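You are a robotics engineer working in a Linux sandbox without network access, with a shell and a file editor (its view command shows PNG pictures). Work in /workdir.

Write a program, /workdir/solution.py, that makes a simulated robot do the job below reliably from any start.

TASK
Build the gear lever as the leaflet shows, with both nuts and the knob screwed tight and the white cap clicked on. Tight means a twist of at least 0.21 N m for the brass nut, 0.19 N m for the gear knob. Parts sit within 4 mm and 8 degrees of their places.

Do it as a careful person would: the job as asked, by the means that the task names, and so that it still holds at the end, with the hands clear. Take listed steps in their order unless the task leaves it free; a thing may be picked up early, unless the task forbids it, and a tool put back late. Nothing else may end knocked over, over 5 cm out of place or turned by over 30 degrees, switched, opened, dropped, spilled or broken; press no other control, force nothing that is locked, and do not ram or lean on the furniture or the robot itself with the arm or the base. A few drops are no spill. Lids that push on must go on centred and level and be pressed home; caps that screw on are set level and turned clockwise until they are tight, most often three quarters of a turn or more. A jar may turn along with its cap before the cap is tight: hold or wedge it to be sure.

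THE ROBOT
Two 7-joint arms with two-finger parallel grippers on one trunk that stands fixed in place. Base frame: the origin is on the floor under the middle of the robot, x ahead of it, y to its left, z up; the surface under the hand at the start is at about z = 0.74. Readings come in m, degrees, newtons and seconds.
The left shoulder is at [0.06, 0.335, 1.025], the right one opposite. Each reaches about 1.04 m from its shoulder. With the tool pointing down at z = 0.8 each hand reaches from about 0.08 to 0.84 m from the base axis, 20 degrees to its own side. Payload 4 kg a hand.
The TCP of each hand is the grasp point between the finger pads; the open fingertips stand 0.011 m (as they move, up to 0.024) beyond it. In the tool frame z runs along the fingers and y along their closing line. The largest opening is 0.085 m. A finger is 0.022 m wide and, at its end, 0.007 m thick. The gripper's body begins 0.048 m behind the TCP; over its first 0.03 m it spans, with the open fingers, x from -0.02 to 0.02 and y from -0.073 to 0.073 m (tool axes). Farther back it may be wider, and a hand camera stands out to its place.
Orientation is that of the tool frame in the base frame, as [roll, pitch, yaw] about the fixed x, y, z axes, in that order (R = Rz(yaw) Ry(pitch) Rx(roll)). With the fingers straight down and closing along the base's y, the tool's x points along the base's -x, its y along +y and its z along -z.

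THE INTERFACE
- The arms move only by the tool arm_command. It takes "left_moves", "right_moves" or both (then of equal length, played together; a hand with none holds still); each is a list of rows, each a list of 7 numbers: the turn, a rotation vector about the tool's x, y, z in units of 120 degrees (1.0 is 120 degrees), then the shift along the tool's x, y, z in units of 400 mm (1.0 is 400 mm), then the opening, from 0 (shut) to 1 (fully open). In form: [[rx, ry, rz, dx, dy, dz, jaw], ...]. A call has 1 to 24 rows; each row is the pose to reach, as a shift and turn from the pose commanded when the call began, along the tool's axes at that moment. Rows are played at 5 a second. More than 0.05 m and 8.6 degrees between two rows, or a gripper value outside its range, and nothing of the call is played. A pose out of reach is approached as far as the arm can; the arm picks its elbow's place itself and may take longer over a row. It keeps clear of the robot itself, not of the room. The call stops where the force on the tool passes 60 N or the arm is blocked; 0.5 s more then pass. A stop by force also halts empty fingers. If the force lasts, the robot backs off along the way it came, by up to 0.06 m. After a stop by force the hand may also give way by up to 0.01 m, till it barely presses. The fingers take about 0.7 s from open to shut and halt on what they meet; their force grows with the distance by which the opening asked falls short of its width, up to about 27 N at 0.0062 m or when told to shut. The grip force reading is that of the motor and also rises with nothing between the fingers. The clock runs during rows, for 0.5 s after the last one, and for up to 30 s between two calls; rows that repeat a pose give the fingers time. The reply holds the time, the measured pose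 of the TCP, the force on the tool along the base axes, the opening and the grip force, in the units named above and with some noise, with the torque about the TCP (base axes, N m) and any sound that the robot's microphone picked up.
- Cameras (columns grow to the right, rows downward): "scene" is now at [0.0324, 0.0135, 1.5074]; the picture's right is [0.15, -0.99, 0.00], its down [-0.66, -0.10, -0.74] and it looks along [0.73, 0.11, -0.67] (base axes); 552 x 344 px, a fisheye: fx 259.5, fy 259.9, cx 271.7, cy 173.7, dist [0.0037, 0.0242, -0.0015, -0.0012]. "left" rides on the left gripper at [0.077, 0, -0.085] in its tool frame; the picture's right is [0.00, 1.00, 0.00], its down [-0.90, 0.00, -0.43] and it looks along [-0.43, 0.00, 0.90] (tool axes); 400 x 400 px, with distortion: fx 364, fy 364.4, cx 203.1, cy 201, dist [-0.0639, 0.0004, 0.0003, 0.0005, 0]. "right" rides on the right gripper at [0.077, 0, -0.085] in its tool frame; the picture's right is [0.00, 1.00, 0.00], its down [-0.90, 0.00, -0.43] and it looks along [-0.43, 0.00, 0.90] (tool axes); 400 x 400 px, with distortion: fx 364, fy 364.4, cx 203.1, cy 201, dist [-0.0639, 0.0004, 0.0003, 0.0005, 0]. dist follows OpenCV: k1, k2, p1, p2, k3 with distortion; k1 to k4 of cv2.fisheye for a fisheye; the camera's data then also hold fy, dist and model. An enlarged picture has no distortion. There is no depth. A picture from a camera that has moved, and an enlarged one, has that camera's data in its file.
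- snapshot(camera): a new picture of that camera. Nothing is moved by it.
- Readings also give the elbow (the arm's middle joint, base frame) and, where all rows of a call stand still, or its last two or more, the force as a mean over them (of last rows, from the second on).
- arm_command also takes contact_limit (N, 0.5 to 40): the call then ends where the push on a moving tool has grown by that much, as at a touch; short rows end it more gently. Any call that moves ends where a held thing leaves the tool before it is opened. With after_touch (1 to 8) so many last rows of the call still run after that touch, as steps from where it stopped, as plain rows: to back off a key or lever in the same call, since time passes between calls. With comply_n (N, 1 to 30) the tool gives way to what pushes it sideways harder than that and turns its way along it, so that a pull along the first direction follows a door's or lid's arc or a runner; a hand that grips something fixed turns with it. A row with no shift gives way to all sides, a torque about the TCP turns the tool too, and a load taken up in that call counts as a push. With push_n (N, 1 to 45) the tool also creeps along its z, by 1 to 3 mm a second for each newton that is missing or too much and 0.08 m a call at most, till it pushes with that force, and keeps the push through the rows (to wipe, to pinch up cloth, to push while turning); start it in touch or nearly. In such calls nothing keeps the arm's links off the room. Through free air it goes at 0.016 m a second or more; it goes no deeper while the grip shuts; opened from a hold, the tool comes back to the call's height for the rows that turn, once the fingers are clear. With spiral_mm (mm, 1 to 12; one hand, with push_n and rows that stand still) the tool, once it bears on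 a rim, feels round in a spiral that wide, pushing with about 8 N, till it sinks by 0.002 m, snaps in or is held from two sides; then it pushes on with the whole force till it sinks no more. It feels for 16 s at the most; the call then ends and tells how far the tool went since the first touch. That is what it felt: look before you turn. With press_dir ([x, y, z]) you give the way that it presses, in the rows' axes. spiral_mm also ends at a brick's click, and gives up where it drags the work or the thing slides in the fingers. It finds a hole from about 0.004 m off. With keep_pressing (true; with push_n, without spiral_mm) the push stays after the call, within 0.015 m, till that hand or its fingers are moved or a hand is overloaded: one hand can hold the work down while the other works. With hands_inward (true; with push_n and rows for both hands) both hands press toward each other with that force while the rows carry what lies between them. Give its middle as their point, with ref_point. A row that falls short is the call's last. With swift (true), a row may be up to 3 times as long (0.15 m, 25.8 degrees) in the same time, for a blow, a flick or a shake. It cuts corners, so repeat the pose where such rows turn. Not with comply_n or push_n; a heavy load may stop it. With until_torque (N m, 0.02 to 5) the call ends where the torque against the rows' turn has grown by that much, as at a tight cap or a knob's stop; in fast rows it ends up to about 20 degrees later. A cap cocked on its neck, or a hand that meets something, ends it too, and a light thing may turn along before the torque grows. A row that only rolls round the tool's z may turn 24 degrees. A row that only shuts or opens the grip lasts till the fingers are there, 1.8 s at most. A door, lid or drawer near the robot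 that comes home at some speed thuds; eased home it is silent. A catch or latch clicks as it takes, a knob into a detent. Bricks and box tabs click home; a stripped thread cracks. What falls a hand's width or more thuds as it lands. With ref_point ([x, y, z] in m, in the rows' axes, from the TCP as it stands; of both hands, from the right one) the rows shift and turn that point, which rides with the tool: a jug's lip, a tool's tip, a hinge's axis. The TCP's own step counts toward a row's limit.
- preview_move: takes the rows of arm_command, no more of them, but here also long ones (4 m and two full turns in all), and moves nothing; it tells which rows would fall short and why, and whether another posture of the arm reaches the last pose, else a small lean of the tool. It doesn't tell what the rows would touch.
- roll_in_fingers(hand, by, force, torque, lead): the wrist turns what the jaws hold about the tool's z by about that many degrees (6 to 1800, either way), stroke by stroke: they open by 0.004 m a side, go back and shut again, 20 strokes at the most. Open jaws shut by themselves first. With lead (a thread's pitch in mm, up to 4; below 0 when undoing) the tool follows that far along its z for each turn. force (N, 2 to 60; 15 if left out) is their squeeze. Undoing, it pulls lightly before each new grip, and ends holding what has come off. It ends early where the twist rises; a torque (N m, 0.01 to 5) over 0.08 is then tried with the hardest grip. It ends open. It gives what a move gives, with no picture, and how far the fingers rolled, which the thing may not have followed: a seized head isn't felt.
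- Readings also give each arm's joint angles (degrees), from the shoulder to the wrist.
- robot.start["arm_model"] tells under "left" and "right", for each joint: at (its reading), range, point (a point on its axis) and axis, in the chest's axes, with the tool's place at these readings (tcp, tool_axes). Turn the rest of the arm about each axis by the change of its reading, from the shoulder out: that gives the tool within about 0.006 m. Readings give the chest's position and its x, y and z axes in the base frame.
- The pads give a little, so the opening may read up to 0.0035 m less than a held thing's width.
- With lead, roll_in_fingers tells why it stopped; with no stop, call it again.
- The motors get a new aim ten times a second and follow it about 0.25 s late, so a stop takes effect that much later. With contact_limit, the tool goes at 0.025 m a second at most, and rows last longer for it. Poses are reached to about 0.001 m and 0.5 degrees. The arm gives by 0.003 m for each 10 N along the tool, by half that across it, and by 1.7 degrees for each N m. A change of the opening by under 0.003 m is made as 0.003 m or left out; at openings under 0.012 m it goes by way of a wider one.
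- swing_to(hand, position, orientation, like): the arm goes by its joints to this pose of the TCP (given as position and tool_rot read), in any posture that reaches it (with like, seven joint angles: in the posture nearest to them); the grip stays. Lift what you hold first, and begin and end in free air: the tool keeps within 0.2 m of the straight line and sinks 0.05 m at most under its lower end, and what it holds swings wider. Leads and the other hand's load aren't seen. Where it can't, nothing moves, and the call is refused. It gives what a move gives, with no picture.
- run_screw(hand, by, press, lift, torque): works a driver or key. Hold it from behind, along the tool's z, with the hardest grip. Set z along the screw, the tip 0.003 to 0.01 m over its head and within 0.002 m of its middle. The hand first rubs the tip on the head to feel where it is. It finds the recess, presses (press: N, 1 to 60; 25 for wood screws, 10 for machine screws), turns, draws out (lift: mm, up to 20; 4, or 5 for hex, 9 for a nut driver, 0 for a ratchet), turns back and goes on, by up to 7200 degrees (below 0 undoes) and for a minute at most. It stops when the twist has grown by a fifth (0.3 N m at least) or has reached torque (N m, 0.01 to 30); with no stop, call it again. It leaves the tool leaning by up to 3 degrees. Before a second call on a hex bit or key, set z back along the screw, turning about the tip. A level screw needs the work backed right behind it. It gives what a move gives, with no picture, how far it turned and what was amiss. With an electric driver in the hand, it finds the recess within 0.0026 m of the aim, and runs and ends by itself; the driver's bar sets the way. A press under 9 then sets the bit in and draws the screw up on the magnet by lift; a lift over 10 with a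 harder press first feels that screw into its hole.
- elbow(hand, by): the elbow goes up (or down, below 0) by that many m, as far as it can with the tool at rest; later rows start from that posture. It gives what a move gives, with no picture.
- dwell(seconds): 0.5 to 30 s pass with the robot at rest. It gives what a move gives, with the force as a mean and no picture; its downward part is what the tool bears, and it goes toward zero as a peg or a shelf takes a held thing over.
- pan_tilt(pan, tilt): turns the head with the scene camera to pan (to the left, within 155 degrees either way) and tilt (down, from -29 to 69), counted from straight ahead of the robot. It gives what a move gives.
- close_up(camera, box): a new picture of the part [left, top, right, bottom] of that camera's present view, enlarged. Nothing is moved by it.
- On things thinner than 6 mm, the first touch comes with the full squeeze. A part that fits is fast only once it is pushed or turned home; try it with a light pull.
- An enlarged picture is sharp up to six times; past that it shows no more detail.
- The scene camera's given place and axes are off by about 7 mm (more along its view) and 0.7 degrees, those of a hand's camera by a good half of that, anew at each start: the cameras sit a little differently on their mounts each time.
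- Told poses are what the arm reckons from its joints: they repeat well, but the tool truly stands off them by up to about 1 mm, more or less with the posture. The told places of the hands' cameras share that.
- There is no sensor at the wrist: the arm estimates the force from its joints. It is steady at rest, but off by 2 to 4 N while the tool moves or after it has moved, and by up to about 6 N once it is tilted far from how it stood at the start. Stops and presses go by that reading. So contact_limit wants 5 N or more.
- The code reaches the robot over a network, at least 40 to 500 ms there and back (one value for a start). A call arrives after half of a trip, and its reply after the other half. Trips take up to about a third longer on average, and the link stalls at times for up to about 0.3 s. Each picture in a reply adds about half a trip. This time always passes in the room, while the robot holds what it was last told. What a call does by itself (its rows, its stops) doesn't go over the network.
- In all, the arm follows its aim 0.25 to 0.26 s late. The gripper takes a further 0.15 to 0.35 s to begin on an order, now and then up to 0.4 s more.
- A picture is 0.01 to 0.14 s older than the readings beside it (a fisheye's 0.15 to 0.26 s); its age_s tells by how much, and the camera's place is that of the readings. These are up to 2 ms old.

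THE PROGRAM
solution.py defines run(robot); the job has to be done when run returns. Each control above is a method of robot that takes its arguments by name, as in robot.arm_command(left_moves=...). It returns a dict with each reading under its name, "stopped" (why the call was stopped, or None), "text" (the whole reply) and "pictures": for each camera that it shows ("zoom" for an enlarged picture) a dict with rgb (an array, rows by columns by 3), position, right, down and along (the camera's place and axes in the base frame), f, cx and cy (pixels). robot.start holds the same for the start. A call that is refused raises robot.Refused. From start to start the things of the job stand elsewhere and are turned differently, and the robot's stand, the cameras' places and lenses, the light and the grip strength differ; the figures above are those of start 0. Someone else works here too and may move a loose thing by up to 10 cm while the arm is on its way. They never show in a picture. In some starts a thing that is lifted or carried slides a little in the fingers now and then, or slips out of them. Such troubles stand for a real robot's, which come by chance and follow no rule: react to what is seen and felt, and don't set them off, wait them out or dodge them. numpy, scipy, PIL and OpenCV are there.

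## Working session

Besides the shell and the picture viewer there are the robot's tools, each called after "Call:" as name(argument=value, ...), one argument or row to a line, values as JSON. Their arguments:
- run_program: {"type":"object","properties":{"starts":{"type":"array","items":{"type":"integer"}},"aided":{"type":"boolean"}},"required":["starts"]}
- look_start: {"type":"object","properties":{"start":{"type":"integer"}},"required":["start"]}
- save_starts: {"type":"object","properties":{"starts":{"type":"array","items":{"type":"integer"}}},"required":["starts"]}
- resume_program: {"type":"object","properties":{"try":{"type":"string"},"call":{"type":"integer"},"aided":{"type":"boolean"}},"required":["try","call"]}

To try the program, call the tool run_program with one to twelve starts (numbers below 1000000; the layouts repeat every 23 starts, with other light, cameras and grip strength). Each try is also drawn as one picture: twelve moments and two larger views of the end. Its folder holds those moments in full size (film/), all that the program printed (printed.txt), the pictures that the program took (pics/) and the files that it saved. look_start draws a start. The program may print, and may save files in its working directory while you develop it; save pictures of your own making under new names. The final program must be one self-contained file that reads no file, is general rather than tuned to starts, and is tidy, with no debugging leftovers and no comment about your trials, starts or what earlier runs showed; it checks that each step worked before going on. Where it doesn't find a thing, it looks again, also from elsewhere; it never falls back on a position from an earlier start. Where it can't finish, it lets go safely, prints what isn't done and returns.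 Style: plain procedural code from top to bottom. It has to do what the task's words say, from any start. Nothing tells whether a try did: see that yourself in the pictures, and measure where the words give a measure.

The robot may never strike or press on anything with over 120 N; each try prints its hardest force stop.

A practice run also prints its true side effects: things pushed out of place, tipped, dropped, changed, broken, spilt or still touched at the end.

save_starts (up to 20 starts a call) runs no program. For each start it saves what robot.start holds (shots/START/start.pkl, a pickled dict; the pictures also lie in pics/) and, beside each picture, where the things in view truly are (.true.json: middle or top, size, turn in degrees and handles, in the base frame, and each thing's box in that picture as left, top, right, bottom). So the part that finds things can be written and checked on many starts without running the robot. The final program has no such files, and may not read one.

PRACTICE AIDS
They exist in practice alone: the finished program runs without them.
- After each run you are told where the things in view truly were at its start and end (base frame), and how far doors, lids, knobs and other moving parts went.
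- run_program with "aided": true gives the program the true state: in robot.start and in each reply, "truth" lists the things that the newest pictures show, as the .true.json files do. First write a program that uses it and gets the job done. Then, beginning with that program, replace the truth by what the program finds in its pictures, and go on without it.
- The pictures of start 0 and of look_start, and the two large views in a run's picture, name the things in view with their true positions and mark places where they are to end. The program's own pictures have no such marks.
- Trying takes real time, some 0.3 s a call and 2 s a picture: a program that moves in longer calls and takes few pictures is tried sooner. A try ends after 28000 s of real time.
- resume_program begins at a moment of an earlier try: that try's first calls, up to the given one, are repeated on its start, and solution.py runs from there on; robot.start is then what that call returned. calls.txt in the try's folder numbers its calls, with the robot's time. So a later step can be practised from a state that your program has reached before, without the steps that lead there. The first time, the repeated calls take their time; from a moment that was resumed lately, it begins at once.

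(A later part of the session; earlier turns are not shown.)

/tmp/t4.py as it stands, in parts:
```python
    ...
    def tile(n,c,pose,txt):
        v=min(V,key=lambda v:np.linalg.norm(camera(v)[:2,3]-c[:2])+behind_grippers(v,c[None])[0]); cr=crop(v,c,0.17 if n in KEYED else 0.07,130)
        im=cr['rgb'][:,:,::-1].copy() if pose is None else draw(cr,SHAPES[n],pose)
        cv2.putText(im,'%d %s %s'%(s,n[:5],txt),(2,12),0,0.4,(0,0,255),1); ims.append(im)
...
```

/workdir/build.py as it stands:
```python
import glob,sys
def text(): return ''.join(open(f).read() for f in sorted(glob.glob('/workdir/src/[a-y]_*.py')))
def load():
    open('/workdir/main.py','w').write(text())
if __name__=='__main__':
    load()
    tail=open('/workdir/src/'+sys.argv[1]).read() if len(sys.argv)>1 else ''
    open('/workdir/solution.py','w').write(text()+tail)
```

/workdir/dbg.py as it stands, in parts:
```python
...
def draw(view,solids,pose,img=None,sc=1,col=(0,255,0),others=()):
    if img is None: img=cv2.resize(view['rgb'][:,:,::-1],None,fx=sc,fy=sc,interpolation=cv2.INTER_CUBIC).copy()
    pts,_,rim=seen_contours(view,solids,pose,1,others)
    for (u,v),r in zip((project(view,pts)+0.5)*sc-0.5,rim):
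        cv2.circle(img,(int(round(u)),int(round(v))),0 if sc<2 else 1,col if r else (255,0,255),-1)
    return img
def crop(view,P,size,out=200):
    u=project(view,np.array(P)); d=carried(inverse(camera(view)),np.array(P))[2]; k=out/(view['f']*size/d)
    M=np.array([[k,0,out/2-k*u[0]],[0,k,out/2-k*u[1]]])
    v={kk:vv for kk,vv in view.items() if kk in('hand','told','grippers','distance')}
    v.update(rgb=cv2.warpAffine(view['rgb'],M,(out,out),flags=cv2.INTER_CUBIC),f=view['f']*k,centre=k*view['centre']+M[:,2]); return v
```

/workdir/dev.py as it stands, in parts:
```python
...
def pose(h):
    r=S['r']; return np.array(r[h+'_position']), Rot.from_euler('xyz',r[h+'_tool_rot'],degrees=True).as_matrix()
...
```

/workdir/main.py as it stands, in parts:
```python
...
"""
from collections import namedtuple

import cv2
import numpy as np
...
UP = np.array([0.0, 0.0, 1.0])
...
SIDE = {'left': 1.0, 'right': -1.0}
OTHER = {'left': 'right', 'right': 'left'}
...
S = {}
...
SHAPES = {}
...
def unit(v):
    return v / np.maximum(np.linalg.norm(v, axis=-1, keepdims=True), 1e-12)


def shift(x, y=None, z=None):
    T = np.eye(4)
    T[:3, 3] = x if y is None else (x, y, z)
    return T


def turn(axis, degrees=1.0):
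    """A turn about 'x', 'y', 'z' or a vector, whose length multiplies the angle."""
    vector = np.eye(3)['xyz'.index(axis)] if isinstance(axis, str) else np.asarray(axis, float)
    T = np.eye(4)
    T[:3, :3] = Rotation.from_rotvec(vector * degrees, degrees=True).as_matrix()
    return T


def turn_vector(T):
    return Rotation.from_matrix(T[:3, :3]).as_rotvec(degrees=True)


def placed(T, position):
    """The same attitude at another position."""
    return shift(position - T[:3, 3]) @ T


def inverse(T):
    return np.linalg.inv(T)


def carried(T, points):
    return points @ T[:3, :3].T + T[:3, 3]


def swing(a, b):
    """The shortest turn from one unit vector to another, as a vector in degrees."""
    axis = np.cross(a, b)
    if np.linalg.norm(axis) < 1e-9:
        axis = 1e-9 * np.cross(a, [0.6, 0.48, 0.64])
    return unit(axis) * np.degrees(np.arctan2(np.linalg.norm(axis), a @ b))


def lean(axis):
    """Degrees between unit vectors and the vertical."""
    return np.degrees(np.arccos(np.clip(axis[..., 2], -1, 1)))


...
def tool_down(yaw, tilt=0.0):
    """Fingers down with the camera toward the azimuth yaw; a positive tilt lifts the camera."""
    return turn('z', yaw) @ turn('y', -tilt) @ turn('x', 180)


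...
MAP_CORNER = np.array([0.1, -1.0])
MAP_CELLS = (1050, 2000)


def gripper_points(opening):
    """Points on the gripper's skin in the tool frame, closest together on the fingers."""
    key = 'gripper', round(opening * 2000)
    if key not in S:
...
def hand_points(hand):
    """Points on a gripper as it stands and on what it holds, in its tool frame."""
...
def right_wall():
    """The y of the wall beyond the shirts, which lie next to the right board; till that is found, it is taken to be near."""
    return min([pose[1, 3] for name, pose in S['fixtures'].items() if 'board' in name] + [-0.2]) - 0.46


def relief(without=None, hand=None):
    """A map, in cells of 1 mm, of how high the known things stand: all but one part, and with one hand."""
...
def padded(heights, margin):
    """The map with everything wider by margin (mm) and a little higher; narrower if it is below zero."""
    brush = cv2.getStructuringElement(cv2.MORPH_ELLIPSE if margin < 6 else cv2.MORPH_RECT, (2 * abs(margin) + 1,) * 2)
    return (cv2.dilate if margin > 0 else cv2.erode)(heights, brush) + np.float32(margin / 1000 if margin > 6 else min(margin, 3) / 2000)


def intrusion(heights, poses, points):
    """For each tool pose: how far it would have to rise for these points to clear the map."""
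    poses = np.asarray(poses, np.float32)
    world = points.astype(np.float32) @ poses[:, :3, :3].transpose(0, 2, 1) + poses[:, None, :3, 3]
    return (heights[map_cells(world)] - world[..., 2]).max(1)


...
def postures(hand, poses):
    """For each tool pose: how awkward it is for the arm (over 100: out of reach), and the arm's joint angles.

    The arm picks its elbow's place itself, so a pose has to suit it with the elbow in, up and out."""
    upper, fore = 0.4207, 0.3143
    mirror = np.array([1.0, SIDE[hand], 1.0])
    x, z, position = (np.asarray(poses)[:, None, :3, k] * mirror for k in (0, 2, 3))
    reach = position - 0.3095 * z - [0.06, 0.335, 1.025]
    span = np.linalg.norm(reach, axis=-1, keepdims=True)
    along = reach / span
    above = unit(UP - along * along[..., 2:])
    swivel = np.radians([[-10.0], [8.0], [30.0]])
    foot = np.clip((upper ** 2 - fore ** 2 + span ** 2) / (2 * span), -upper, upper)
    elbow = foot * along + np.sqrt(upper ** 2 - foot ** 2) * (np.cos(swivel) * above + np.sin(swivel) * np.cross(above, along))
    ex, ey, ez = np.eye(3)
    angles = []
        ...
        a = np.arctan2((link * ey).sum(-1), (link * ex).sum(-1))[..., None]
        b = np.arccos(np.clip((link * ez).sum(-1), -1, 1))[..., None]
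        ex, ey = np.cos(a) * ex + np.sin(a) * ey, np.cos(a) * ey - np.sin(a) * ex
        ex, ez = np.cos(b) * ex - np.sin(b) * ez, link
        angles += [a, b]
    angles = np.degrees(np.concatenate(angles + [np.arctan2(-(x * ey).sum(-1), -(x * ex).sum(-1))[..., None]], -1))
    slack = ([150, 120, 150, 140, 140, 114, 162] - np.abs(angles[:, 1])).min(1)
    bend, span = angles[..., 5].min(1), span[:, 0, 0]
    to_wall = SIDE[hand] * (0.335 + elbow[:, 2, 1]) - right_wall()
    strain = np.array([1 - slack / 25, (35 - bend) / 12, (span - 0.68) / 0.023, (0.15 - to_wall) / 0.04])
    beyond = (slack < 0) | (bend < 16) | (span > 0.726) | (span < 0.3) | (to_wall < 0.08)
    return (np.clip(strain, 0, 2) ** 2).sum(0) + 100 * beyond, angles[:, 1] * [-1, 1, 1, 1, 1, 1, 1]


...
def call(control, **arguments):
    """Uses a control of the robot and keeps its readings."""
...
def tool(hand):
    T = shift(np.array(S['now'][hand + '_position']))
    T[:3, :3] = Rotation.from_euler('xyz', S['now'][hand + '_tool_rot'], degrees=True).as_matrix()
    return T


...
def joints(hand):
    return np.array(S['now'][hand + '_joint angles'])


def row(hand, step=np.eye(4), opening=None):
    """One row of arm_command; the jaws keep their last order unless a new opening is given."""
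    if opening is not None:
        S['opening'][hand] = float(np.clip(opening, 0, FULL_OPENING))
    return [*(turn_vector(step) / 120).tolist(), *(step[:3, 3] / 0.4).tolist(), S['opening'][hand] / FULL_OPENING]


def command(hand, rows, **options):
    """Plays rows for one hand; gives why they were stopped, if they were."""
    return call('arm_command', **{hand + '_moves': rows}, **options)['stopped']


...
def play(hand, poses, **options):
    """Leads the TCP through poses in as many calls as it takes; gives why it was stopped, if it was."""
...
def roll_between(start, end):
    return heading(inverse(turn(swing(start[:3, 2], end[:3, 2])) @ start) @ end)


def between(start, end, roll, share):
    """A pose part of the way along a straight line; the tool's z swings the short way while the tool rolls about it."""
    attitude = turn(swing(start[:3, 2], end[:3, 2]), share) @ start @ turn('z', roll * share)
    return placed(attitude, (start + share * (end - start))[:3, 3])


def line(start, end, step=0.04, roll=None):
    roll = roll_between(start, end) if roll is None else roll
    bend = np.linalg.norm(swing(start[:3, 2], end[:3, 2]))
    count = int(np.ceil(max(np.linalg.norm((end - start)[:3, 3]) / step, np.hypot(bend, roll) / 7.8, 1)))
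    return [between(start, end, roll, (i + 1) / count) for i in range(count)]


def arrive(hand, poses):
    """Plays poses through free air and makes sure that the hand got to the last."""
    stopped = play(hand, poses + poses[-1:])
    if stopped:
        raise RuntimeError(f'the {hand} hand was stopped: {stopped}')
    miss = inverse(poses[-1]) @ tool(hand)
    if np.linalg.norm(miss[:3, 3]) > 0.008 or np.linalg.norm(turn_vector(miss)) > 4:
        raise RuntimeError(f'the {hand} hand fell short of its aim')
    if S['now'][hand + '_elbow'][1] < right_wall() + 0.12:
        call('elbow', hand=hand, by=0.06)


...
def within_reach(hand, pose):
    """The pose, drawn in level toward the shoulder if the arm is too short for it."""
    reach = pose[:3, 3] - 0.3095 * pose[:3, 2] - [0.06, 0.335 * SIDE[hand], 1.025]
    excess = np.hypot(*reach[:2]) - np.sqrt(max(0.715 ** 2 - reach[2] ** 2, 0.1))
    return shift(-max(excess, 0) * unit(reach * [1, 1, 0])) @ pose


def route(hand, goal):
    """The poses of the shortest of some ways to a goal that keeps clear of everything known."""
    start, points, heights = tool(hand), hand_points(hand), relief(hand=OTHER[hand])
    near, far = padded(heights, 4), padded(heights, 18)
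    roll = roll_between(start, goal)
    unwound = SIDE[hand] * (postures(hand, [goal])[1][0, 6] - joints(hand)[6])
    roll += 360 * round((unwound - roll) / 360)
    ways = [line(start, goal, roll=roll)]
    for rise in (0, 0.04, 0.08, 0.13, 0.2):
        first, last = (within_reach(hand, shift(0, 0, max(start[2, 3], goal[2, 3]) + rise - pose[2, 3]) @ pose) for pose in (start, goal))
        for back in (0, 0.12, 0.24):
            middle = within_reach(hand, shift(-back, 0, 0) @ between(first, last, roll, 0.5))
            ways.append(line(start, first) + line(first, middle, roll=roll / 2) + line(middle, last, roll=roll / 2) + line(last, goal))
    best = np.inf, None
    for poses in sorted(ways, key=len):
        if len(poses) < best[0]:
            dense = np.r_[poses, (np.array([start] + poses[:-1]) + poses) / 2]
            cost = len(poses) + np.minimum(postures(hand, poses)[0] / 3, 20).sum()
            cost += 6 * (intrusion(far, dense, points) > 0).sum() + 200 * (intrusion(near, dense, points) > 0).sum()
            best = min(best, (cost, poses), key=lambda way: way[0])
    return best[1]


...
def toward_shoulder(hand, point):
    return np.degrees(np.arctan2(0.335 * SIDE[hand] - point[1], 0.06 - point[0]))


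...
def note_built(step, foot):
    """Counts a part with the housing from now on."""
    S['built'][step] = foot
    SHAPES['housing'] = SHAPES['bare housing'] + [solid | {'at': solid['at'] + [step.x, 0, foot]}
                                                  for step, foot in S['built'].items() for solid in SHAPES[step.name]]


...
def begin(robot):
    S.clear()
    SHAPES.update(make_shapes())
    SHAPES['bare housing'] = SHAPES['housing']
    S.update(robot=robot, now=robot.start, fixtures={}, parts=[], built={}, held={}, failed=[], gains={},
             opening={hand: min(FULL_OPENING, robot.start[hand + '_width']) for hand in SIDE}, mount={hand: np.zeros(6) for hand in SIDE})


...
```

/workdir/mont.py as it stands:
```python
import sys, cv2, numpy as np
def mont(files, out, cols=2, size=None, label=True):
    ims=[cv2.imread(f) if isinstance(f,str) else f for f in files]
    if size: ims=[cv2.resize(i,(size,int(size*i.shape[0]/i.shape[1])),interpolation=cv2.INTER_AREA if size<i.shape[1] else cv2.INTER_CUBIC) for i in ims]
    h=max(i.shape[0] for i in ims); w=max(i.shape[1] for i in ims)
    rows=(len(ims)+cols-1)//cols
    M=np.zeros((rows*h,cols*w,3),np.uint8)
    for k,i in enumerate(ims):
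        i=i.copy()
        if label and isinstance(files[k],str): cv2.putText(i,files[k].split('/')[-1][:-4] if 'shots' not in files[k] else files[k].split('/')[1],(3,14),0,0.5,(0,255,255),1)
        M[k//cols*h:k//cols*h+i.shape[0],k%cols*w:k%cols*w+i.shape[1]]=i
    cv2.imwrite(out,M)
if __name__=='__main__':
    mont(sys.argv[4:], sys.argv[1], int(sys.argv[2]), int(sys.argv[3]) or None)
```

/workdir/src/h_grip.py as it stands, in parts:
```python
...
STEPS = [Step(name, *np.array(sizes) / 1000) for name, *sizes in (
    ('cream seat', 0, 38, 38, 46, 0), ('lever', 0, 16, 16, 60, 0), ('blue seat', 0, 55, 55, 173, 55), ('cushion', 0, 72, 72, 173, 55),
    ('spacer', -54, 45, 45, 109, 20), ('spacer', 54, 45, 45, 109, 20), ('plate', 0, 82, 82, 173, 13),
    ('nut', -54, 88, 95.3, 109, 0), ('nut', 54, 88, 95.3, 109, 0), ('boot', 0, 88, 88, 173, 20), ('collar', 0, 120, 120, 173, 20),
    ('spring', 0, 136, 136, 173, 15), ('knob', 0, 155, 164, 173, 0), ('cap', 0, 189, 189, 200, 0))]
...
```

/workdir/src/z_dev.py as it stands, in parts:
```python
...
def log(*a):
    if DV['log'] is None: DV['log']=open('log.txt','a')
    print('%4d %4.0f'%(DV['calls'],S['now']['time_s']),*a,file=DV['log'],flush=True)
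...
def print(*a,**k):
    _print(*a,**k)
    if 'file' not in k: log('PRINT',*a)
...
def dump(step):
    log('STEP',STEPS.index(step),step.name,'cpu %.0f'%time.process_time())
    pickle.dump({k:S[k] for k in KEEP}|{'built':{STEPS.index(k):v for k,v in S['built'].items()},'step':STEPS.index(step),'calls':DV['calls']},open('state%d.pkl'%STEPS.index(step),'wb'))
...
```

```bash
cd /workdir; cat > src/z_exp.py <<'E'


import pickle
def run(robot):
    begin(robot); L=[]
    def rec(tag): L.append((tag,tool('left'),joints('left'),np.array(S['now']['left_elbow']),S['now']['time_s']))
    rec('start')
    def go(goal,roll=None):
        P=line(tool('left'),goal,roll=roll)
        for i in range(0,len(P),3):
            st=play('left',P[i:i+3]); rec('move')
            if st: print(st); return
    def still():
        for i in range(2): command('left',[row('left')]*8); rec('still')
    play('right',line(tool('right'),shift(0.42,-0.4,1.02)@tool_down(180)))
    still()
    go(shift(0.5,0.25,1.0)@tool_down(0),roll=-180); still()
    go(shift(0.65,0.0,0.95)@tool_down(0)); still()
    go(shift(0.55,0.35,0.9)@tool_down(60)); still()
    go(shift(0.55,0.3,0.95)@tool_down(90,35)); still()
    go(shift(0.55,0.3,0.95)@tool_down(90,-35)); still()
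    go(shift(0.55,0.2,0.95)@tool_down(0,30)); still()
    go(shift(0.44,0.02,0.95)@tool_down(-80,80)); still()
    call('elbow',hand='left',by=0.3); rec('elbow'); still()
    go(shift(0.44,0.14,0.95)@tool_down(-80,80)); still()
    go(shift(0.42,0.46,1.02)@tool_down(20)); still()
    call('elbow',hand='left',by=-0.08); rec('elbow'); still()
    go(shift(0.65,0.0,0.95)@tool_down(0)); still()
    call('elbow',hand='left',by=0.3); rec('elbow'); still()
    go(shift(0.55,0.35,0.9)@tool_down(60)); still()
    pickle.dump((L,robot.start['arm_model']),open('exp.pkl','wb'))
E
python3 build.py z_exp.py
```

```text
(no output)
```

Call:
run_program(
  starts=[0],
  aided=true,
)

```text
start 0: the program crashed; ended at 117 s after 70 calls; force stops 0; side effects: none; picture: runs/020_start0/film.png
truly, at the start (base frame, m): lever housing middle [0.644, -0.009, 0.792], turned -79.0 degrees; gear lever middle [0.592, 0.34, 0.762], turned 132.0 degrees; cream ball seat middle [0.543, 0.189, 0.759], turned -84.0 degrees; blue ball seat middle [0.535, 0.263, 0.759], turned -84.0 degrees; rubber cushion middle [0.527, 0.338, 0.754], turned -84.0 degrees; cover plate middle [0.677, 0.21, 0.766], turned -97.0 degrees; cover spacer middle [0.63, 0.354, 0.768], turned 50.0 degrees; cover spacer middle [0.693, 0.368, 0.768], turned 169.0 degrees; lever boot middle [0.636, -0.151, 0.766], turned 83.0 degrees; reverse collar middle [0.712, -0.314, 0.758], turned -172.0 degrees; collar spring middle [0.573, -0.189, 0.759], turned 138.0 degrees; brass nut middle [0.537, -0.297, 0.757], turned -144.0 degrees; brass nut middle [0.633, -0.255, 0.757], turned 77.0 degrees; gear knob middle [0.779, -0.2, 0.761], turned -86.0 degrees; gate cap middle [0.694, -0.262, 0.755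], turned -62.0 degrees; second yellow parts board middle [0.608, -0.255, 0.751], turned -90.0 degrees
truly, at the end (base frame, m): lever housing middle [0.644, -0.009, 0.792], turned -79.0 degrees; gear lever middle [0.592, 0.34, 0.762], turned 132.0 degrees; cream ball seat middle [0.543, 0.189, 0.759], turned -84.0 degrees; blue ball seat middle [0.535, 0.263, 0.759], turned -84.0 degrees; rubber cushion middle [0.527, 0.338, 0.754], turned -84.0 degrees; cover plate middle [0.677, 0.21, 0.766], turned -97.0 degrees; cover spacer middle [0.63, 0.354, 0.768], turned 50.0 degrees; cover spacer middle [0.693, 0.368, 0.768], turned 169.0 degrees; lever boot middle [0.636, -0.151, 0.766], turned 83.0 degrees; reverse collar middle [0.712, -0.314, 0.758], turned -172.0 degrees; collar spring middle [0.573, -0.189, 0.759], turned 138.0 degrees; brass nut middle [0.537, -0.297, 0.757], turned -144.0 degrees; brass nut middle [0.633, -0.255, 0.757], turned 77.0 degrees; gear knob middle [0.779, -0.2, 0.761], turned -86.0 degrees; gate cap middle [0.694, -0.262, 0.755], turned -62.0 degrees; gear lever leaflet middle [0.884, 0.018, 0.873], turned -90.0 degrees
Traceback (most recent call last):
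  File "solution.py", line 1699, in run
    go(shift(0.65,0.0,0.95)@tool_down(0)); still()
    ~~^^^^^^^^^^^^^^^^^^^^^^^^^^^^^^^^^^^
  File "solution.py", line 1682, in go
    st=play('left',P[i:i+3]); rec('move')
  File "solution.py", line 854, in play
    stopped = command(hand, [row(hand, step) for step in steps[:count]], **options)
  File "solution.py", line 841, in command
    return call('arm_command', **{hand + '_moves': rows}, **options)['stopped']
           ~~~~^^^^^^^^^^^^^^^^^^^^^^^^^^^^^^^^^^^^^^^^^^^^^^^^^^^^^
  File "solution.py", line 812, in call
    raise RuntimeError(f'{control} was refused: {refusal}') from None
RuntimeError: arm_command was refused: row 1 steps farther than a row can; nothing moved
```

```bash
cd /workdir; python3 - <<'E'
p='src/z_exp.py'; s=open(p).read()
s=s.replace("""        P=line(tool('left'),goal,roll=roll)
        for i in range(0,len(P),3):
            st=play('left',P[i:i+3]); rec('move')
            if st: print(st); return
""","""        s=tool('left'); P=line(s,goal,roll=roll)
        for i in range(0,len(P),3):
            st=command('left',[row('left',inverse(s)@p) for p in P[i:i+3]]); s=P[i:i+3][-1]; rec('move')
            if st or np.linalg.norm((tool('left')-s)[:3,3])>0.004: print(len(L),st,(tool('left')-s)[:3,3].round(3),joints('left'),S['now']['text'][:200])
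            if st: return
        pickle.dump((L,robot.start['arm_model']),open('exp.pkl','wb'))
""").replace("for i in range(2): command","for i in range(1): command")
open(p,'w').write(s)
E
python3 build.py z_exp.py
```

```text
(no output)
```

Call:
run_program(
  starts=[0],
  aided=true,
)

```text
start 0: the program ran to its end; ended at 105 s after 65 calls; force stops 0; side effects: none; picture: runs/021_start0/film.png
truly, at the start (base frame, m): lever housing middle [0.644, -0.009, 0.792], turned -79.0 degrees; gear lever middle [0.592, 0.34, 0.762], turned 132.0 degrees; cream ball seat middle [0.543, 0.189, 0.759], turned -84.0 degrees; blue ball seat middle [0.535, 0.263, 0.759], turned -84.0 degrees; rubber cushion middle [0.527, 0.338, 0.754], turned -84.0 degrees; cover plate middle [0.677, 0.21, 0.766], turned -97.0 degrees; cover spacer middle [0.63, 0.354, 0.768], turned 50.0 degrees; cover spacer middle [0.693, 0.368, 0.768], turned 169.0 degrees; lever boot middle [0.636, -0.151, 0.766], turned 83.0 degrees; reverse collar middle [0.712, -0.314, 0.758], turned -172.0 degrees; collar spring middle [0.573, -0.189, 0.759], turned 138.0 degrees; brass nut middle [0.537, -0.297, 0.757], turned -144.0 degrees; brass nut middle [0.633, -0.255, 0.757], turned 77.0 degrees; gear knob middle [0.779, -0.2, 0.761], turned -86.0 degrees; gate cap middle [0.694, -0.262, 0.755], turned -62.0 degrees; second yellow parts board middle [0.608, -0.255, 0.751], turned -90.0 degrees
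truly, at the end (base frame, m): lever housing middle [0.644, -0.009, 0.792], turned -79.0 degrees; gear lever middle [0.592, 0.34, 0.762], turned 132.0 degrees; cream ball seat middle [0.543, 0.189, 0.759], turned -84.0 degrees; blue ball seat middle [0.535, 0.263, 0.759], turned -84.0 degrees; rubber cushion middle [0.527, 0.338, 0.754], turned -84.0 degrees; cover plate middle [0.677, 0.21, 0.766], turned -97.0 degrees; cover spacer middle [0.63, 0.354, 0.768], turned 50.0 degrees; cover spacer middle [0.693, 0.368, 0.768], turned 169.0 degrees; lever boot middle [0.636, -0.151, 0.766], turned 83.0 degrees; reverse collar middle [0.712, -0.314, 0.758], turned -172.0 degrees; collar spring middle [0.573, -0.189, 0.759], turned 138.0 degrees; brass nut middle [0.537, -0.297, 0.757], turned -144.0 degrees; brass nut middle [0.633, -0.255, 0.757], turned 77.0 degrees; gear knob middle [0.779, -0.2, 0.761], turned -86.0 degrees; gate cap middle [0.694, -0.262, 0.755], turned -62.0 degrees; first yellow parts board middle [0.604, 0.271, 0.755], turned -84.0 degrees
57 None [-0.016  0.028  0.004] [  49.5   74.9  113.3   53.5   88.8 -117.4 -175.6] time_s: 92.6
left_position: [0.6158, 0.0635, 0.9592]
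left_tool_rot: [179.9, -0.1, 2.4]
left_contact_force: [0.8, 1.8, 0.5]
left_torque: [0.18, -0.01, 0.12]
left_width: 0.0853
left_gripper_force: 0.0
l
58 None [-0.035  0.06   0.009] [  49.7   74.9  113.2   53.3   88.8 -117.3 -175.5] time_s: 93.4
left_position: [0.6154, 0.0599, 0.9585]
left_tool_rot: [179.9, -0.2, 1.9]
left_contact_force: [1.1, 2.3, 0.4]
left_torque: [0.05, 0.23, 0.03]
left_width: 0.0853
left_gripper_force: 0.1
le
64 None [ 0.015 -0.072  0.014] [  41.7   81.1  117.3   87.2   98.3 -117.3 -175.5] time_s: 102.8
left_position: [0.565, 0.2784, 0.9145]
left_tool_rot: [179.7, -0.1, 45.1]
left_contact_force: [0.1, 1.8, 0.2]
left_torque: [0.1, -0.06, 0.16]
left_width: 0.0853
left_gripper_force: 0.0
l
```

```bash
cd /workdir; cat > /tmp/e1.py <<'E'
import sys; sys.path.insert(0,'/workdir')
from dbg import *
np.set_printoptions(suppress=True,linewidth=200)
L,M=pickle.load(open('/workdir/runs/021_start0/exp.pkl','rb')); M=M['left']
def fk(q):
    T=np.eye(4); J=[]
    for k in range(7):
        p=np.array(M['point'][k])+[0,0,1.025]; a=np.array(M['axis'][k])
        J.append((carried(T,p),T[:3,:3]@a))
        T=T@shift(p)@turn(a,q[k]-M['at'][k])@shift(-p)
    E=shift(np.array(M['tcp'])+[0,0,1.025]); E[:3,:3]=np.array(M['tool_axes']).T
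    E=T@E
    return E,np.array([np.r_[np.cross(a,E[:3,3]-p),a] for p,a in J]).T
def swivel(T,e):
    reach=T[:3,3]-0.3095*T[:3,2]-[0.06,0.335,1.025]; al=unit(reach); ab=unit(UP-al*al[2]); e=e-[0.06,0.335,1.025]
    return np.degrees(np.arctan2(e@np.cross(ab,al),e@ab))
for (t0,T0,q0,e0,s0),(tag,T,q,e,s) in zip(L,L[1:]):
    qq=q0.copy()
    for P in [between(T0,T,roll_between(T0,T),f) for f in np.linspace(0,1,12)[1:]]+[T]*2:
        E,J=fk(qq); E=E@inverse(fk(q0)[0])@T0 if 0 else E
        err=np.r_[(P-E)[:3,3],np.radians(turn_vector(P@inverse(E)))]
        qq+=np.degrees(np.linalg.pinv(J)@err)
    n=np.linalg.svd(fk(q)[1])[2][-1]; n*=np.sign(n[2])
    print('%-5s'%tag,q.round(0),'sw %4.0f'%swivel(T,e),'null %5.1f'%(n@(q-qq)),'n.q %.0f'%(n@q), 'n',n.round(1))
E
python3 /tmp/e1.py
```

```text
still [ -5.  19. -22.  85.   7.  78. 162.] sw    9 null   0.0 n.q 18 n [ 0.5 -0.1  0.8  0.  -0.3 -0.   0.3]
move  [ -2.  19. -18.  85.   6.  77. 141.] sw    8 null  -0.3 n.q 18 n [ 0.5 -0.1  0.8  0.  -0.3 -0.   0.2]
move  [  1.  19. -13.  86.   5.  76. 120.] sw    6 null  -0.3 n.q 18 n [ 0.5 -0.1  0.8  0.  -0.3 -0.   0.2]
move  [ 4. 19. -9. 86.  3. 75. 99.] sw    4 null  -0.3 n.q 19 n [ 0.5 -0.1  0.8  0.  -0.3 -0.   0.2]
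move  [ 7. 19. -5. 87.  2. 74. 78.] sw    3 null  -0.3 n.q 19 n [ 0.5 -0.   0.8  0.  -0.3 -0.   0.3]
move  [10. 20. -1. 87.  0. 73. 56.] sw    1 null  -0.3 n.q 20 n [ 0.5 -0.   0.8  0.  -0.3 -0.   0.3]
move  [12. 20.  3. 88. -1. 72. 36.] sw   -1 null  -0.3 n.q 20 n [ 0.5 -0.   0.8  0.  -0.3  0.   0.3]
move  [15. 21.  7. 89. -3. 71. 15.] sw   -2 null  -0.3 n.q 21 n [ 0.5  0.   0.8  0.  -0.3  0.   0.3]
move  [18. 21. 11. 89. -5. 70. -6.] sw   -4 null  -0.3 n.q 21 n [ 0.5  0.   0.8  0.  -0.3  0.   0.3]
still [18. 21. 11. 89. -5. 70. -6.] sw   -4 null   0.0 n.q 22 n [ 0.5  0.   0.8  0.  -0.3  0.   0.3]
move  [ 26.  32.  12.  74.  -6.  74. -14.] sw   -6 null   2.0 n.q 23 n [ 0.4  0.   0.7  0.  -0.4  0.   0.3]
move  [ 30.  46.  11.  52.  -8.  82. -22.] sw   -7 null  -0.5 n.q 20 n [ 0.3  0.   0.7  0.  -0.5  0.   0.3]
move  [ 31.  60.  11.  27.  -9.  94. -26.] sw   -7 null  -0.2 n.q 17 n [ 0.2  0.   0.7  0.  -0.6  0.   0.2]
still [ 31.  60.  11.  26.  -9.  94. -26.] sw   -7 null  -0.0 n.q 17 n [ 0.2  0.   0.7  0.  -0.6  0.   0.2]
move  [ 28.  45.  14.  60. -10.  76. -34.] sw   -9 null  -0.6 n.q 20 n [ 0.3  0.   0.7  0.  -0.5  0.1  0.3]
move  [ 23.  38.  18.  78. -12.  66. -40.] sw  -11 null  -0.5 n.q 21 n [ 0.4  0.1  0.7  0.  -0.5  0.1  0.4]
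move  [ 17.  34.  24.  89. -15.  60. -43.] sw  -13 null   1.5 n.q 23 n [ 0.4  0.1  0.7  0.  -0.4  0.1  0.4]
move  [ 14.  34.  25.  92. -16.  58. -44.] sw  -14 null  -0.1 n.q 23 n [ 0.4  0.1  0.7  0.  -0.4  0.1  0.4]
still [ 14.  34.  25.  91. -16.  58. -44.] sw  -14 null  -0.0 n.q 23 n [ 0.4  0.1  0.7  0.  -0.4  0.1  0.4]
move  [ 34.  36.  38.  88.  -4.  62. -75.] sw  -23 null  -0.2 n.q 18 n [ 0.4  0.1  0.7  0.  -0.5  0.   0.4]
move  [  49.   44.   48.   83.    3.   70. -100.] sw  -33 null  -0.2 n.q 12 n [ 0.3  0.2  0.7  0.  -0.5 -0.   0.4]
still [  49.   44.   48.   83.    3.   70. -100.] sw  -33 null   0.0 n.q 12 n [ 0.3  0.2  0.7  0.  -0.5 -0.   0.4]
move  [ 35.  34.  40.  86. -10.  67. -86.] sw  -23 null  -0.3 n.q 24 n [ 0.4  0.2  0.7  0.  -0.4  0.1  0.4]
move  [ 15.  31.  31.  88. -29.  70. -67.] sw  -16 null  -0.4 n.q 35 n [ 0.4  0.1  0.7  0.  -0.4  0.2  0.3]
move  [ -3.  36.  23.  87. -46.  80. -50.] sw  -13 null  -0.4 n.q 44 n [ 0.4  0.1  0.7  0.  -0.3  0.3  0.3]
still [ -3.  36.  23.  87. -46.  80. -50.] sw  -13 null  -0.0 n.q 44 n [ 0.4  0.1  0.7  0.  -0.3  0.3  0.3]
move  [  3.  29.  22.  96. -44.  66. -32.] sw  -11 null   2.0 n.q 42 n [ 0.5  0.1  0.7  0.  -0.3  0.2  0.3]
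move  [  8.  23.  19. 103. -40.  51. -19.] sw   -8 null  -0.3 n.q 38 n [ 0.5  0.   0.7  0.  -0.3  0.2  0.3]
move  [ 16.  19.  16. 109. -31.  36. -10.] sw   -6 null  -0.3 n.q 35 n [ 0.5  0.   0.7  0.  -0.4  0.1  0.3]
move  [ 29.  17.  20. 114. -15.  24. -12.] sw   -6 null  -0.4 n.q 30 n [ 0.5  0.   0.6  0.  -0.5  0.   0.4]
move  [ 43.  18.  28. 115.   1.  20. -19.] sw   -9 null  -0.6 n.q 23 n [ 0.4  0.   0.5  0.  -0.6 -0.   0.5]
still [ 43.  18.  28. 115.   1.  20. -19.] sw   -9 null   0.1 n.q 23 n [ 0.4  0.   0.5  0.  -0.6 -0.   0.5]
move  [ -3.  16. -20. 122. -26.  10.  28.] sw    7 null  -0.0 n.q 26 n [ 0.3 -0.   0.4  0.  -0.6  0.1  0.6]
move  [-40.  34. -64. 127. -26.  -0.  52.] sw   33 null   0.1 n.q -56 n [ 0.  -0.   0.  -0.   0.7  0.  -0.7]
move  [-46.  57. -76. 130. -20.  -7.  74.] sw   57 null -12.6 n.q -77 n [ 0.  -0.1  0.1 -0.   0.7  0.  -0.7]
move  [-45.  80. -79. 129.  -3.  -6.  86.] sw   76 null   1.0 n.q -73 n [ 0.  -0.1  0.1 -0.   0.7  0.  -0.7]
move  [-44.  87. -80. 128.   3.  -4.  91.] sw   82 null   0.4 n.q -69 n [ 0.  -0.   0.  -0.   0.7 -0.  -0.7]
still [-44.  87. -80. 128.   3.  -4.  91.] sw   82 null  -0.0 n.q -69 n [ 0.  -0.   0.  -0.   0.7 -0.  -0.7]
elbow [-24.  53. -35. 129.  81. -52.   1.] sw   29 null  82.0 n.q -17 n [ 0.4 -0.3  0.6  0.  -0.  -0.6 -0.1]
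still [-24.  53. -35. 129.  81. -52.   1.] sw   29 null   0.0 n.q -17 n [ 0.4 -0.3  0.6  0.  -0.  -0.6 -0.1]
move  [-36.  52. -30. 127. 101. -58. -10.] sw   24 null  -0.6 n.q -32 n [ 0.4 -0.2  0.6  0.  -0.2 -0.5  0.1]
move  [-39.  51. -28. 125. 106. -60. -13.] sw   23 null  -0.1 n.q -37 n [ 0.4 -0.2  0.7  0.  -0.2 -0.5  0.2]
still [-39.  51. -28. 125. 106. -60. -13.] sw   23 null   0.0 n.q -37 n [ 0.4 -0.2  0.7  0.  -0.2 -0.5  0.2]
move  [-36.  34. -16. 122. 116. -65. -46.] sw   10 null   6.1 n.q -39 n [ 0.5 -0.1  0.7  0.  -0.2 -0.4  0.2]
move  [-33.  24.  -8. 117. 129. -67. -78.] sw    4 null   0.4 n.q -47 n [ 0.6 -0.1  0.7  0.  -0.2 -0.2  0.2]
move  [ -27.   18.   -1.  110.  141.  -69. -107.] sw    1 null   0.8 n.q -50 n [ 0.6 -0.   0.7  0.  -0.2 -0.1  0.2]
move  [ -21.   14.    5.  105.  154.  -70. -134.] sw   -1 null   0.8 n.q -51 n [ 0.6 -0.   0.8  0.  -0.2 -0.1  0.2]
move  [ -14.   12.   10.  100.  168.  -70. -160.] sw   -2 null   0.9 n.q -52 n [ 0.6  0.   0.8  0.  -0.2 -0.   0.2]
move  [  -3.   12.   21.   99.  175.  -70. -174.] sw   -5 null  11.8 n.q -44 n [ 0.6  0.   0.8  0.  -0.2 -0.   0.2]
still [  -3.   12.   21.   99.  175.  -70. -174.] sw   -5 null  -0.0 n.q -44 n [ 0.6  0.   0.8  0.  -0.2 -0.   0.2]
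elbow [  37.   37.   95.  100.  143.  -85. -138.] sw  -52 null  83.7 n.q -27 n [-0.   0.5  0.5 -0.  -0.4 -0.4  0.5]
still [  37.   37.   95.  100.  143.  -85. -138.] sw  -52 null  -0.1 n.q -27 n [-0.   0.5  0.5 -0.  -0.4 -0.4  0.5]
move  [  48.   42.   94.   96.  138.  -88. -147.] sw  -57 null   0.3 n.q -12 n [-0.   0.4  0.5 -0.  -0.4 -0.4  0.4]
move  [  54.   49.   89.   87.  131.  -91. -158.] sw  -62 null  -0.2 n.q 1 n [ 0.   0.4  0.6  0.  -0.4 -0.4  0.3]
move  [  54.   55.   83.   71.  125.  -95. -170.] sw  -65 null  -0.6 n.q 7 n [ 0.1  0.3  0.6  0.  -0.5 -0.4  0.3]
move  [  50.   75.  113.   54.   89. -117. -176.] sw -106 null  52.4 n.q 78 n [-0.1  0.3  0.6 -0.  -0.6 -0.4 -0. ]
move  [  50.   75.  113.   53.   89. -117. -176.] sw -106 null  -0.1 n.q 78 n [-0.1  0.3  0.6 -0.  -0.6 -0.4 -0. ]
still [  50.   74.  111.   53.   91. -116. -176.] sw -103 null  -3.2 n.q 74 n [-0.1  0.3  0.6 -0.  -0.6 -0.4 -0. ]
elbow [  50.   74.  111.   53.   91. -116. -176.] sw -103 null  -0.0 n.q 74 n [-0.1  0.3  0.6 -0.  -0.6 -0.4 -0. ]
still [  50.   74.  111.   53.   91. -116. -176.] sw -103 null  -0.0 n.q 74 n [-0.1  0.3  0.6 -0.  -0.6 -0.4 -0. ]
move  [  50.   72.  106.   74.  103. -110. -175.] sw  -94 null -13.6 n.q 71 n [-0.1  0.4  0.6 -0.  -0.5 -0.5  0.1]
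move  [  42.   81.  117.   87.   98. -117. -176.] sw -107 null  16.9 n.q 102 n [-0.2  0.4  0.6 -0.  -0.4 -0.6  0.1]
move  [  42.   81.  117.   87.   98. -117. -176.] sw -107 null  -0.0 n.q 102 n [-0.2  0.4  0.6 -0.  -0.4 -0.6  0.1]
still [  42.   81.  117.   87.   98. -117. -176.] sw -107 null   0.0 n.q 102 n [-0.2  0.4  0.6 -0.  -0.4 -0.6  0.1]
```

```bash
cd /workdir
python3 - <<'E'
p='/workdir/src/e_room.py'; s=open(p).read()
s=s.replace("""MAP_CELLS = (1050, 2000)
""","""MAP_CELLS = (1050, 2000)
# The left arm: its shoulder, the lengths of upper arm, forearm and hand, and the joints' ranges. The right one mirrors it.
SHOULDER = np.array([0.06, 0.335, 1.025])
LINKS = (0.4207, 0.3143, 0.3095)
RANGES = np.array([175, 126, 175, 145, 175, 117, 175])
""")
s=s.replace("upper, fore = 0.4207, 0.3143","upper, fore, _ = LINKS").replace("position - 0.3095 * z - [0.06, 0.335, 1.025]","position - LINKS[2] * z - SHOULDER")
s=s.replace("(0.335 + elbow[:, 2, 1])","(SHOULDER[1] + elbow[:, 2, 1])")
s+='''

def chain(angles):
    """For rows of joint angles of a left arm: the joints' axes, and a point on each of them, the TCP last."""
    ex, ey, ez = np.eye(3)[:, None] + np.zeros((len(angles), 3))
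    angles = np.radians(angles * [-1, 1, 1, 1, 1, 1, 1]).T[..., None]
    axes, points = [-ez], [SHOULDER + 0 * ez]
    for length, a, b in zip(LINKS, angles[0::2], angles[1::2]):
        ex, ey = np.cos(a) * ex + np.sin(a) * ey, np.cos(a) * ey - np.sin(a) * ex
        ex, ez = np.cos(b) * ex - np.sin(b) * ez, np.cos(b) * ez + np.sin(b) * ex
        axes += [ey, ez]
        points += [points[-1], points[-1] + length * ez]
    return np.stack(axes, 1), np.stack(points, 1)


def elbow_sag(points):
    """For the joints' points of chain: by how many degrees the elbow has rolled from the top of its circle, and how far (m) it is below that."""
    along = unit(points[:, 4] - SHOULDER)
    spoke = points[:, 2] - SHOULDER
    spoke = spoke - along * (spoke * along).sum(1, keepdims=True)
    top = unit(UP - along * along[:, 2:]) * np.linalg.norm(spoke, axis=1, keepdims=True)
    return np.degrees(np.arccos(np.clip((unit(spoke) * unit(top)).sum(1), -1, 1))), (top - spoke)[:, 2]


def joint_strain(hand, ways):
    """How awkward each list of tool poses is for the arm, which follows it with the least motion of its joints."""
    rows = max(map(len, ways))
    poses = np.array([[tool(hand)] + way + way[-1:] * (rows - len(way)) for way in ways])
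    turns = poses[:, 1:, :3, :3] @ poses[:, :-1, :3, :3].transpose(0, 1, 3, 2)
    moves = np.c_[np.diff(poses[..., :3, 3], axis=1), Rotation.from_matrix(turns.reshape(-1, 3, 3)).as_rotvec().reshape(len(ways), rows, 3)]
    moves *= [1, SIDE[hand], 1, SIDE[hand], 1, SIDE[hand]]
    angles, strain = np.tile(joints(hand), (len(ways), 1)), np.zeros(len(ways))
    for i in range(rows):
        change = 0.0
        for _ in range(2):
            axes, points = chain(angles + change / 2)
            J = np.c_[np.cross(axes, points[:, -1:] - points), axes]
            change = np.degrees(J @ np.linalg.solve(J.transpose(0, 2, 1) @ J + 1e-5 * np.eye(6), moves[:, i, :, None]))[..., 0]
        angles = angles + change
        trouble = [1 - (RANGES - np.abs(angles)).min(1) / 8, (22 - np.abs(angles[:, 5])) / 8, (12 - angles[:, 3]) / 4, (elbow_sag(points)[0] - 35) / 12,
                   (right_wall() + 0.14 - SIDE[hand] * points[:, 2, 1]) / 0.02, np.abs(change).max(1) / 12 - 1]
        strain += (np.clip(trouble, 0, 5) ** 2).sum(0) * (i < np.array([len(way) + 3 for way in ways]))
    return strain
'''
open(p,'w').write(s)
p='/workdir/src/f_arm.py'; s=open(p).read()
s=s.replace("""    if S['now'][hand + '_elbow'][1] < right_wall() + 0.12:
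        call('elbow', hand=hand, by=0.06)
""","")
s=s.replace("reach = pose[:3, 3] - 0.3095 * pose[:3, 2] - [0.06, 0.335 * SIDE[hand], 1.025]","reach = pose[:3, 3] - LINKS[2] * pose[:3, 2] - SHOULDER * [1, SIDE[hand], 1]")
a=s.index("def route("); 
s=s[:a]+'''def ways_to(hand, goal):
    """Some ways to a goal, as lists of poses: straight, or up and over a bend, with the tool as it comes or upright there."""
    start = tool(hand)
    unwound = SIDE[hand] * (postures(hand, [goal])[1][0, 6] - joints(hand)[6])
    short = roll_between(start, goal)
    ways = []
    for roll in sorted((short - 360, short, short + 360), key=lambda roll: abs(roll - unwound))[:1 + (joints(hand)[5] < 10)]:
        ways.append(line(start, goal, roll=roll))
        for rise in (0, 0.04, 0.08, 0.13, 0.2):
            first, last = (within_reach(hand, shift(0, 0, max(start[2, 3], goal[2, 3]) + rise - pose[2, 3]) @ pose) for pose in (start, goal))
            half = between(first, last, roll, 0.5)
            for bend in (half, placed(turn(swing(half[:3, 2], -UP)) @ half, half[:3, 3]))[:1 + (lean(-half[:3, 2]) > 10)]:
                for back in (-0.1, 0, 0.12, 0.24):
                    middle = within_reach(hand, shift(-back, 0, 0) @ bend)
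                    legs = [(a, b, roll / 2 + (roll_between(a, b) - roll / 2 + 180) % 360 - 180) for a, b in ((first, middle), (middle, last))]
                    ways.append(line(start, first) + [pose for a, b, part in legs for pose in line(a, b, roll=part)] + line(last, goal))
    return ways


def route(hand, goal):
    """The way to a goal that is shortest and easiest for the arm while it keeps clear of everything known."""
    ways, points, heights = ways_to(hand, goal), hand_points(hand), relief(hand=OTHER[hand])
    near, far = padded(heights, 4), padded(heights, 18)
    best = np.inf, None
    for cost, poses in sorted(zip(joint_strain(hand, ways) + [len(way) for way in ways], ways), key=lambda way: way[0]):
        if cost < best[0]:
            dense = np.r_[poses, (np.array([tool(hand)] + poses[:-1]) + poses) / 2]
            cost += 6 * (intrusion(far, dense, points) > 0).sum() + 200 * (intrusion(near, dense, points) > 0).sum()
            best = min(best, (cost, poses), key=lambda way: way[0])
    return best[1]


def raise_elbow(hand):
    """Brings the elbow back up where it has rolled aside."""
    for _ in range(2):
        (degrees,), (below,) = elbow_sag(chain(joints(hand)[None])[1])
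        if degrees > 22:
            call('elbow', hand=hand, by=float(below * (1 - (9 / degrees) ** 2)))


def untangle(hand):
    """If the wrist has flipped over, swings the arm to a plain posture over the free table, where that can be done."""
    if joints(hand)[5] < 0:
        goal = shift(0.5, 0.25 * SIDE[hand], 1.04) @ tool_down(0)
        play(hand, route(hand, goal))
        with suppress(RuntimeError):
            call('swing_to', hand=hand, position=goal[:3, 3].tolist(), orientation=[180.0, 0.0, 0.0], like=postures(hand, [goal])[1][0].tolist())


def reach_for(hand, goal):
    untangle(hand)
    raise_elbow(hand)
    arrive(hand, route(hand, goal))
    raise_elbow(hand)


def park(hand):
    """Takes a hand out to its own side, where the other one cannot meet it."""
    goal = shift(0.42, 0.03 + 0.43 * SIDE[hand], 1.02) @ tool_down(20 * SIDE[hand])
    if np.linalg.norm((tool(hand) - goal)[:3, 3]) > 0.02:
        reach_for(hand, goal)


def travel(hand, goal):
    """Takes a hand to a pose, with the other one out of the way unless that holds something."""
    if OTHER[hand] not in S['held']:
        park(OTHER[hand])
    reach_for(hand, goal)
'''
open(p,'w').write(s)
p='/workdir/src/a_base.py'; s=open(p).read()
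s=s.replace("from collections import namedtuple\n","from collections import namedtuple\nfrom contextlib import suppress\n")
open(p,'w').write(s)
p='/workdir/src/g_look.py'; s=open(p).read()
s=s.replace("np.arctan2(0.335 * SIDE[hand] - point[1], 0.06 - point[0])","np.arctan2(SHOULDER[1] * SIDE[hand] - point[1], SHOULDER[0] - point[0])")
open(p,'w').write(s)
E
cat > /tmp/e2.py <<'E'
import sys; sys.path.insert(0,'/workdir')
from dbg import *
import main
np.set_printoptions(suppress=True,linewidth=200)
L,M=pickle.load(open('/workdir/runs/021_start0/exp.pkl','rb'))
S['fixtures']={}
for i in (0,14,22,30,36,38): 
    ax,pt=chain(L[i][2][None]); print((pt[0,-1]-L[i][1][:3,3]).round(3),(ax[0,-1]-L[i][1][:3,2]).round(2),elbow_sag(pt))
def setq(T,q): S['now']={'left_position':T[:3,3],'left_tool_rot':Rotation.from_matrix(T[:3,:3]).as_euler('xyz',degrees=True),'left_joint angles':q}
_c=main.chain; last=[0]
def ch(a): last[0]=a; return _c(a)
main.chain=ch
for i,j in ((1,10),(14,21),(22,31),(31,36)):
    setq(L[i][1],L[i][2]); way=[p for k in range(i,j) for p in line(L[k][1],L[k+1][1])]
    t=time.time(); print(joint_strain('left',[way+way[-1:]]),last[0].round(0),L[j][2].round(0),time.time()-t)
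setq(L[31][1],L[31][2]); t=time.time(); W=ways_to('left',L[36][1]); t1=time.time(); print(len(W),joint_strain('left',W).round(0),[len(w) for w in W],t1-t,time.time()-t1)
print(last[0][joint_strain('left',W).argmin()])
E
python3 /tmp/e2.py
```

```text
[ 0.005  0.006 -0.001] [0. 0. 0.] (array([8.56760979]), array([0.00213934]))
[-0.001  0.007  0.003] [0. 0. 0.] (array([9.67647623]), array([0.00110685]))
[-0.007  0.008  0.007] [-0.  0.  0.] (array([33.42360874]), array([0.03671875]))
[-0.004  0.007  0.001] [-0. -0. -0.] (array([6.49954767]), array([0.00164555]))
[ 0.008  0.    -0.012] [0. 0. 0.] (array([74.86989669]), array([0.22980792]))
[ 0.007 -0.001 -0.013] [-0. -0.  0.] (array([80.80278651]), array([0.25919431]))
[0.] [[19. 22. 14. 88. -6. 70. -5.]] [18. 21. 11. 89. -5. 70. -6.] 0.008032083511352539
[0.02356079] [[ 49.  46.  50.  81.   1.  71. -98.]] [  49.   44.   48.   83.    3.   70. -100.] 0.0057256221771240234
[0.0204395] [[ 43.  17.  28. 115.   2.  21. -20.]] [ 43.  18.  28. 115.   1.  20. -19.] 0.008838891983032227
[87.72445835] [[-47.  78. -80. 131.  -1.  -5.  82.]] [-45.  80. -79. 129.  -3.  -6.  86.] 0.004485130310058594
41 [119. 123. 134.  26.  62.   9.   4.   2.   3.   4.   3.   6. 133.   3.   1.   1.   3.   1.   2.   5. 129.   1.   1.   0.   2.   0.   1. 133. 127.   0.   0.   0.   1.   0.   0. 126. 130.   0.   0.
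   0.   1.] [12, 14, 14, 14, 16, 19, 19, 19, 21, 16, 16, 16, 18, 21, 21, 21, 23, 18, 18, 18, 20, 23, 23, 23, 25, 20, 20, 20, 22, 25, 25, 25, 27, 23, 23, 23, 25, 28, 28, 28, 30] 0.07004785537719727 0.01626110076904297
[   9.78604948   41.51905362   13.21675374  131.81311236 -101.82377853   82.27848896  167.02738814]
```

```bash
cd /workdir; cat >> dbg.py <<'E'
def load_fit(run,n):
    D=pickle.load(open(glob.glob(f'/workdir/runs/{run}*/fits/%03d.pkl'%n)[0],'rb'))
    for v in D['views']: v['rgb']=cv2.imdecode(v['rgb'],1)
    S.update(mount=D['mount'],gains=D['gains'],built={}); SHAPES.setdefault('bare housing',SHAPES['housing']); SHAPES['housing']=SHAPES['bare housing']
    S['fixtures']=D.get('fixtures') or {'housing':D['housing']}
    for k,z in D['built'].items(): note_built(next(s for s in STEPS if s[:2]==k[:2]),z)
    return D
def tile(imgs,cols,size,out='/tmp/s.png'):
    imgs=[cv2.resize(i,(size,size),interpolation=cv2.INTER_AREA if i.shape[0]>size else cv2.INTER_CUBIC) for i in imgs]; imgs+=[imgs[0]*0]*(-len(imgs)%cols)
    cv2.imwrite(out,np.vstack([np.hstack(imgs[i:i+cols]) for i in range(0,len(imgs),cols)]))
def label(img,t): cv2.putText(img,t,(4,14),0,0.45,(0,0,0),3); cv2.putText(img,t,(4,14),0,0.45,(0,255,255),1); return img
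E
cat > show.py <<'E'
from dbg import *
run=sys.argv[1]; I=[]
for n in sys.argv[2].split(','):
    D=load_fit(run,int(n))
    for v in D['views']:
        im=v['rgb'][:,:,::-1].copy() if 'raw' in sys.argv else draw(v,SHAPES[D['name']],D['found'][0])
        I.append(label(im,'%s %s %s %.2f'%(n,D['who'],D['name'],D['found'][1])))
tile(I,min(4,len(I)),int(sys.argv[3]) if len(sys.argv)>3 else 300)
E
cat > /tmp/l1.py <<'E'
import sys; sys.path.insert(0,'/workdir')
from dbg import *
I=[]
for n in (11,12,25,28):
    D=load_fit('019_start0',n)
    for v in D['views']:
        print(v['rgb'].shape)
        I.append(crop(v,carried(D['found'][0],UP*0.02),0.06,300)['rgb'][:,:,::-1])
tile(I,5,280)
E
python3 /tmp/l1.py
```

```text
(400, 400, 3)
(400, 400, 3)
(400, 400, 3)
(400, 400, 3)
(400, 400, 3)
(400, 400, 3)
(400, 400, 3)
(400, 400, 3)
(400, 400, 3)
```

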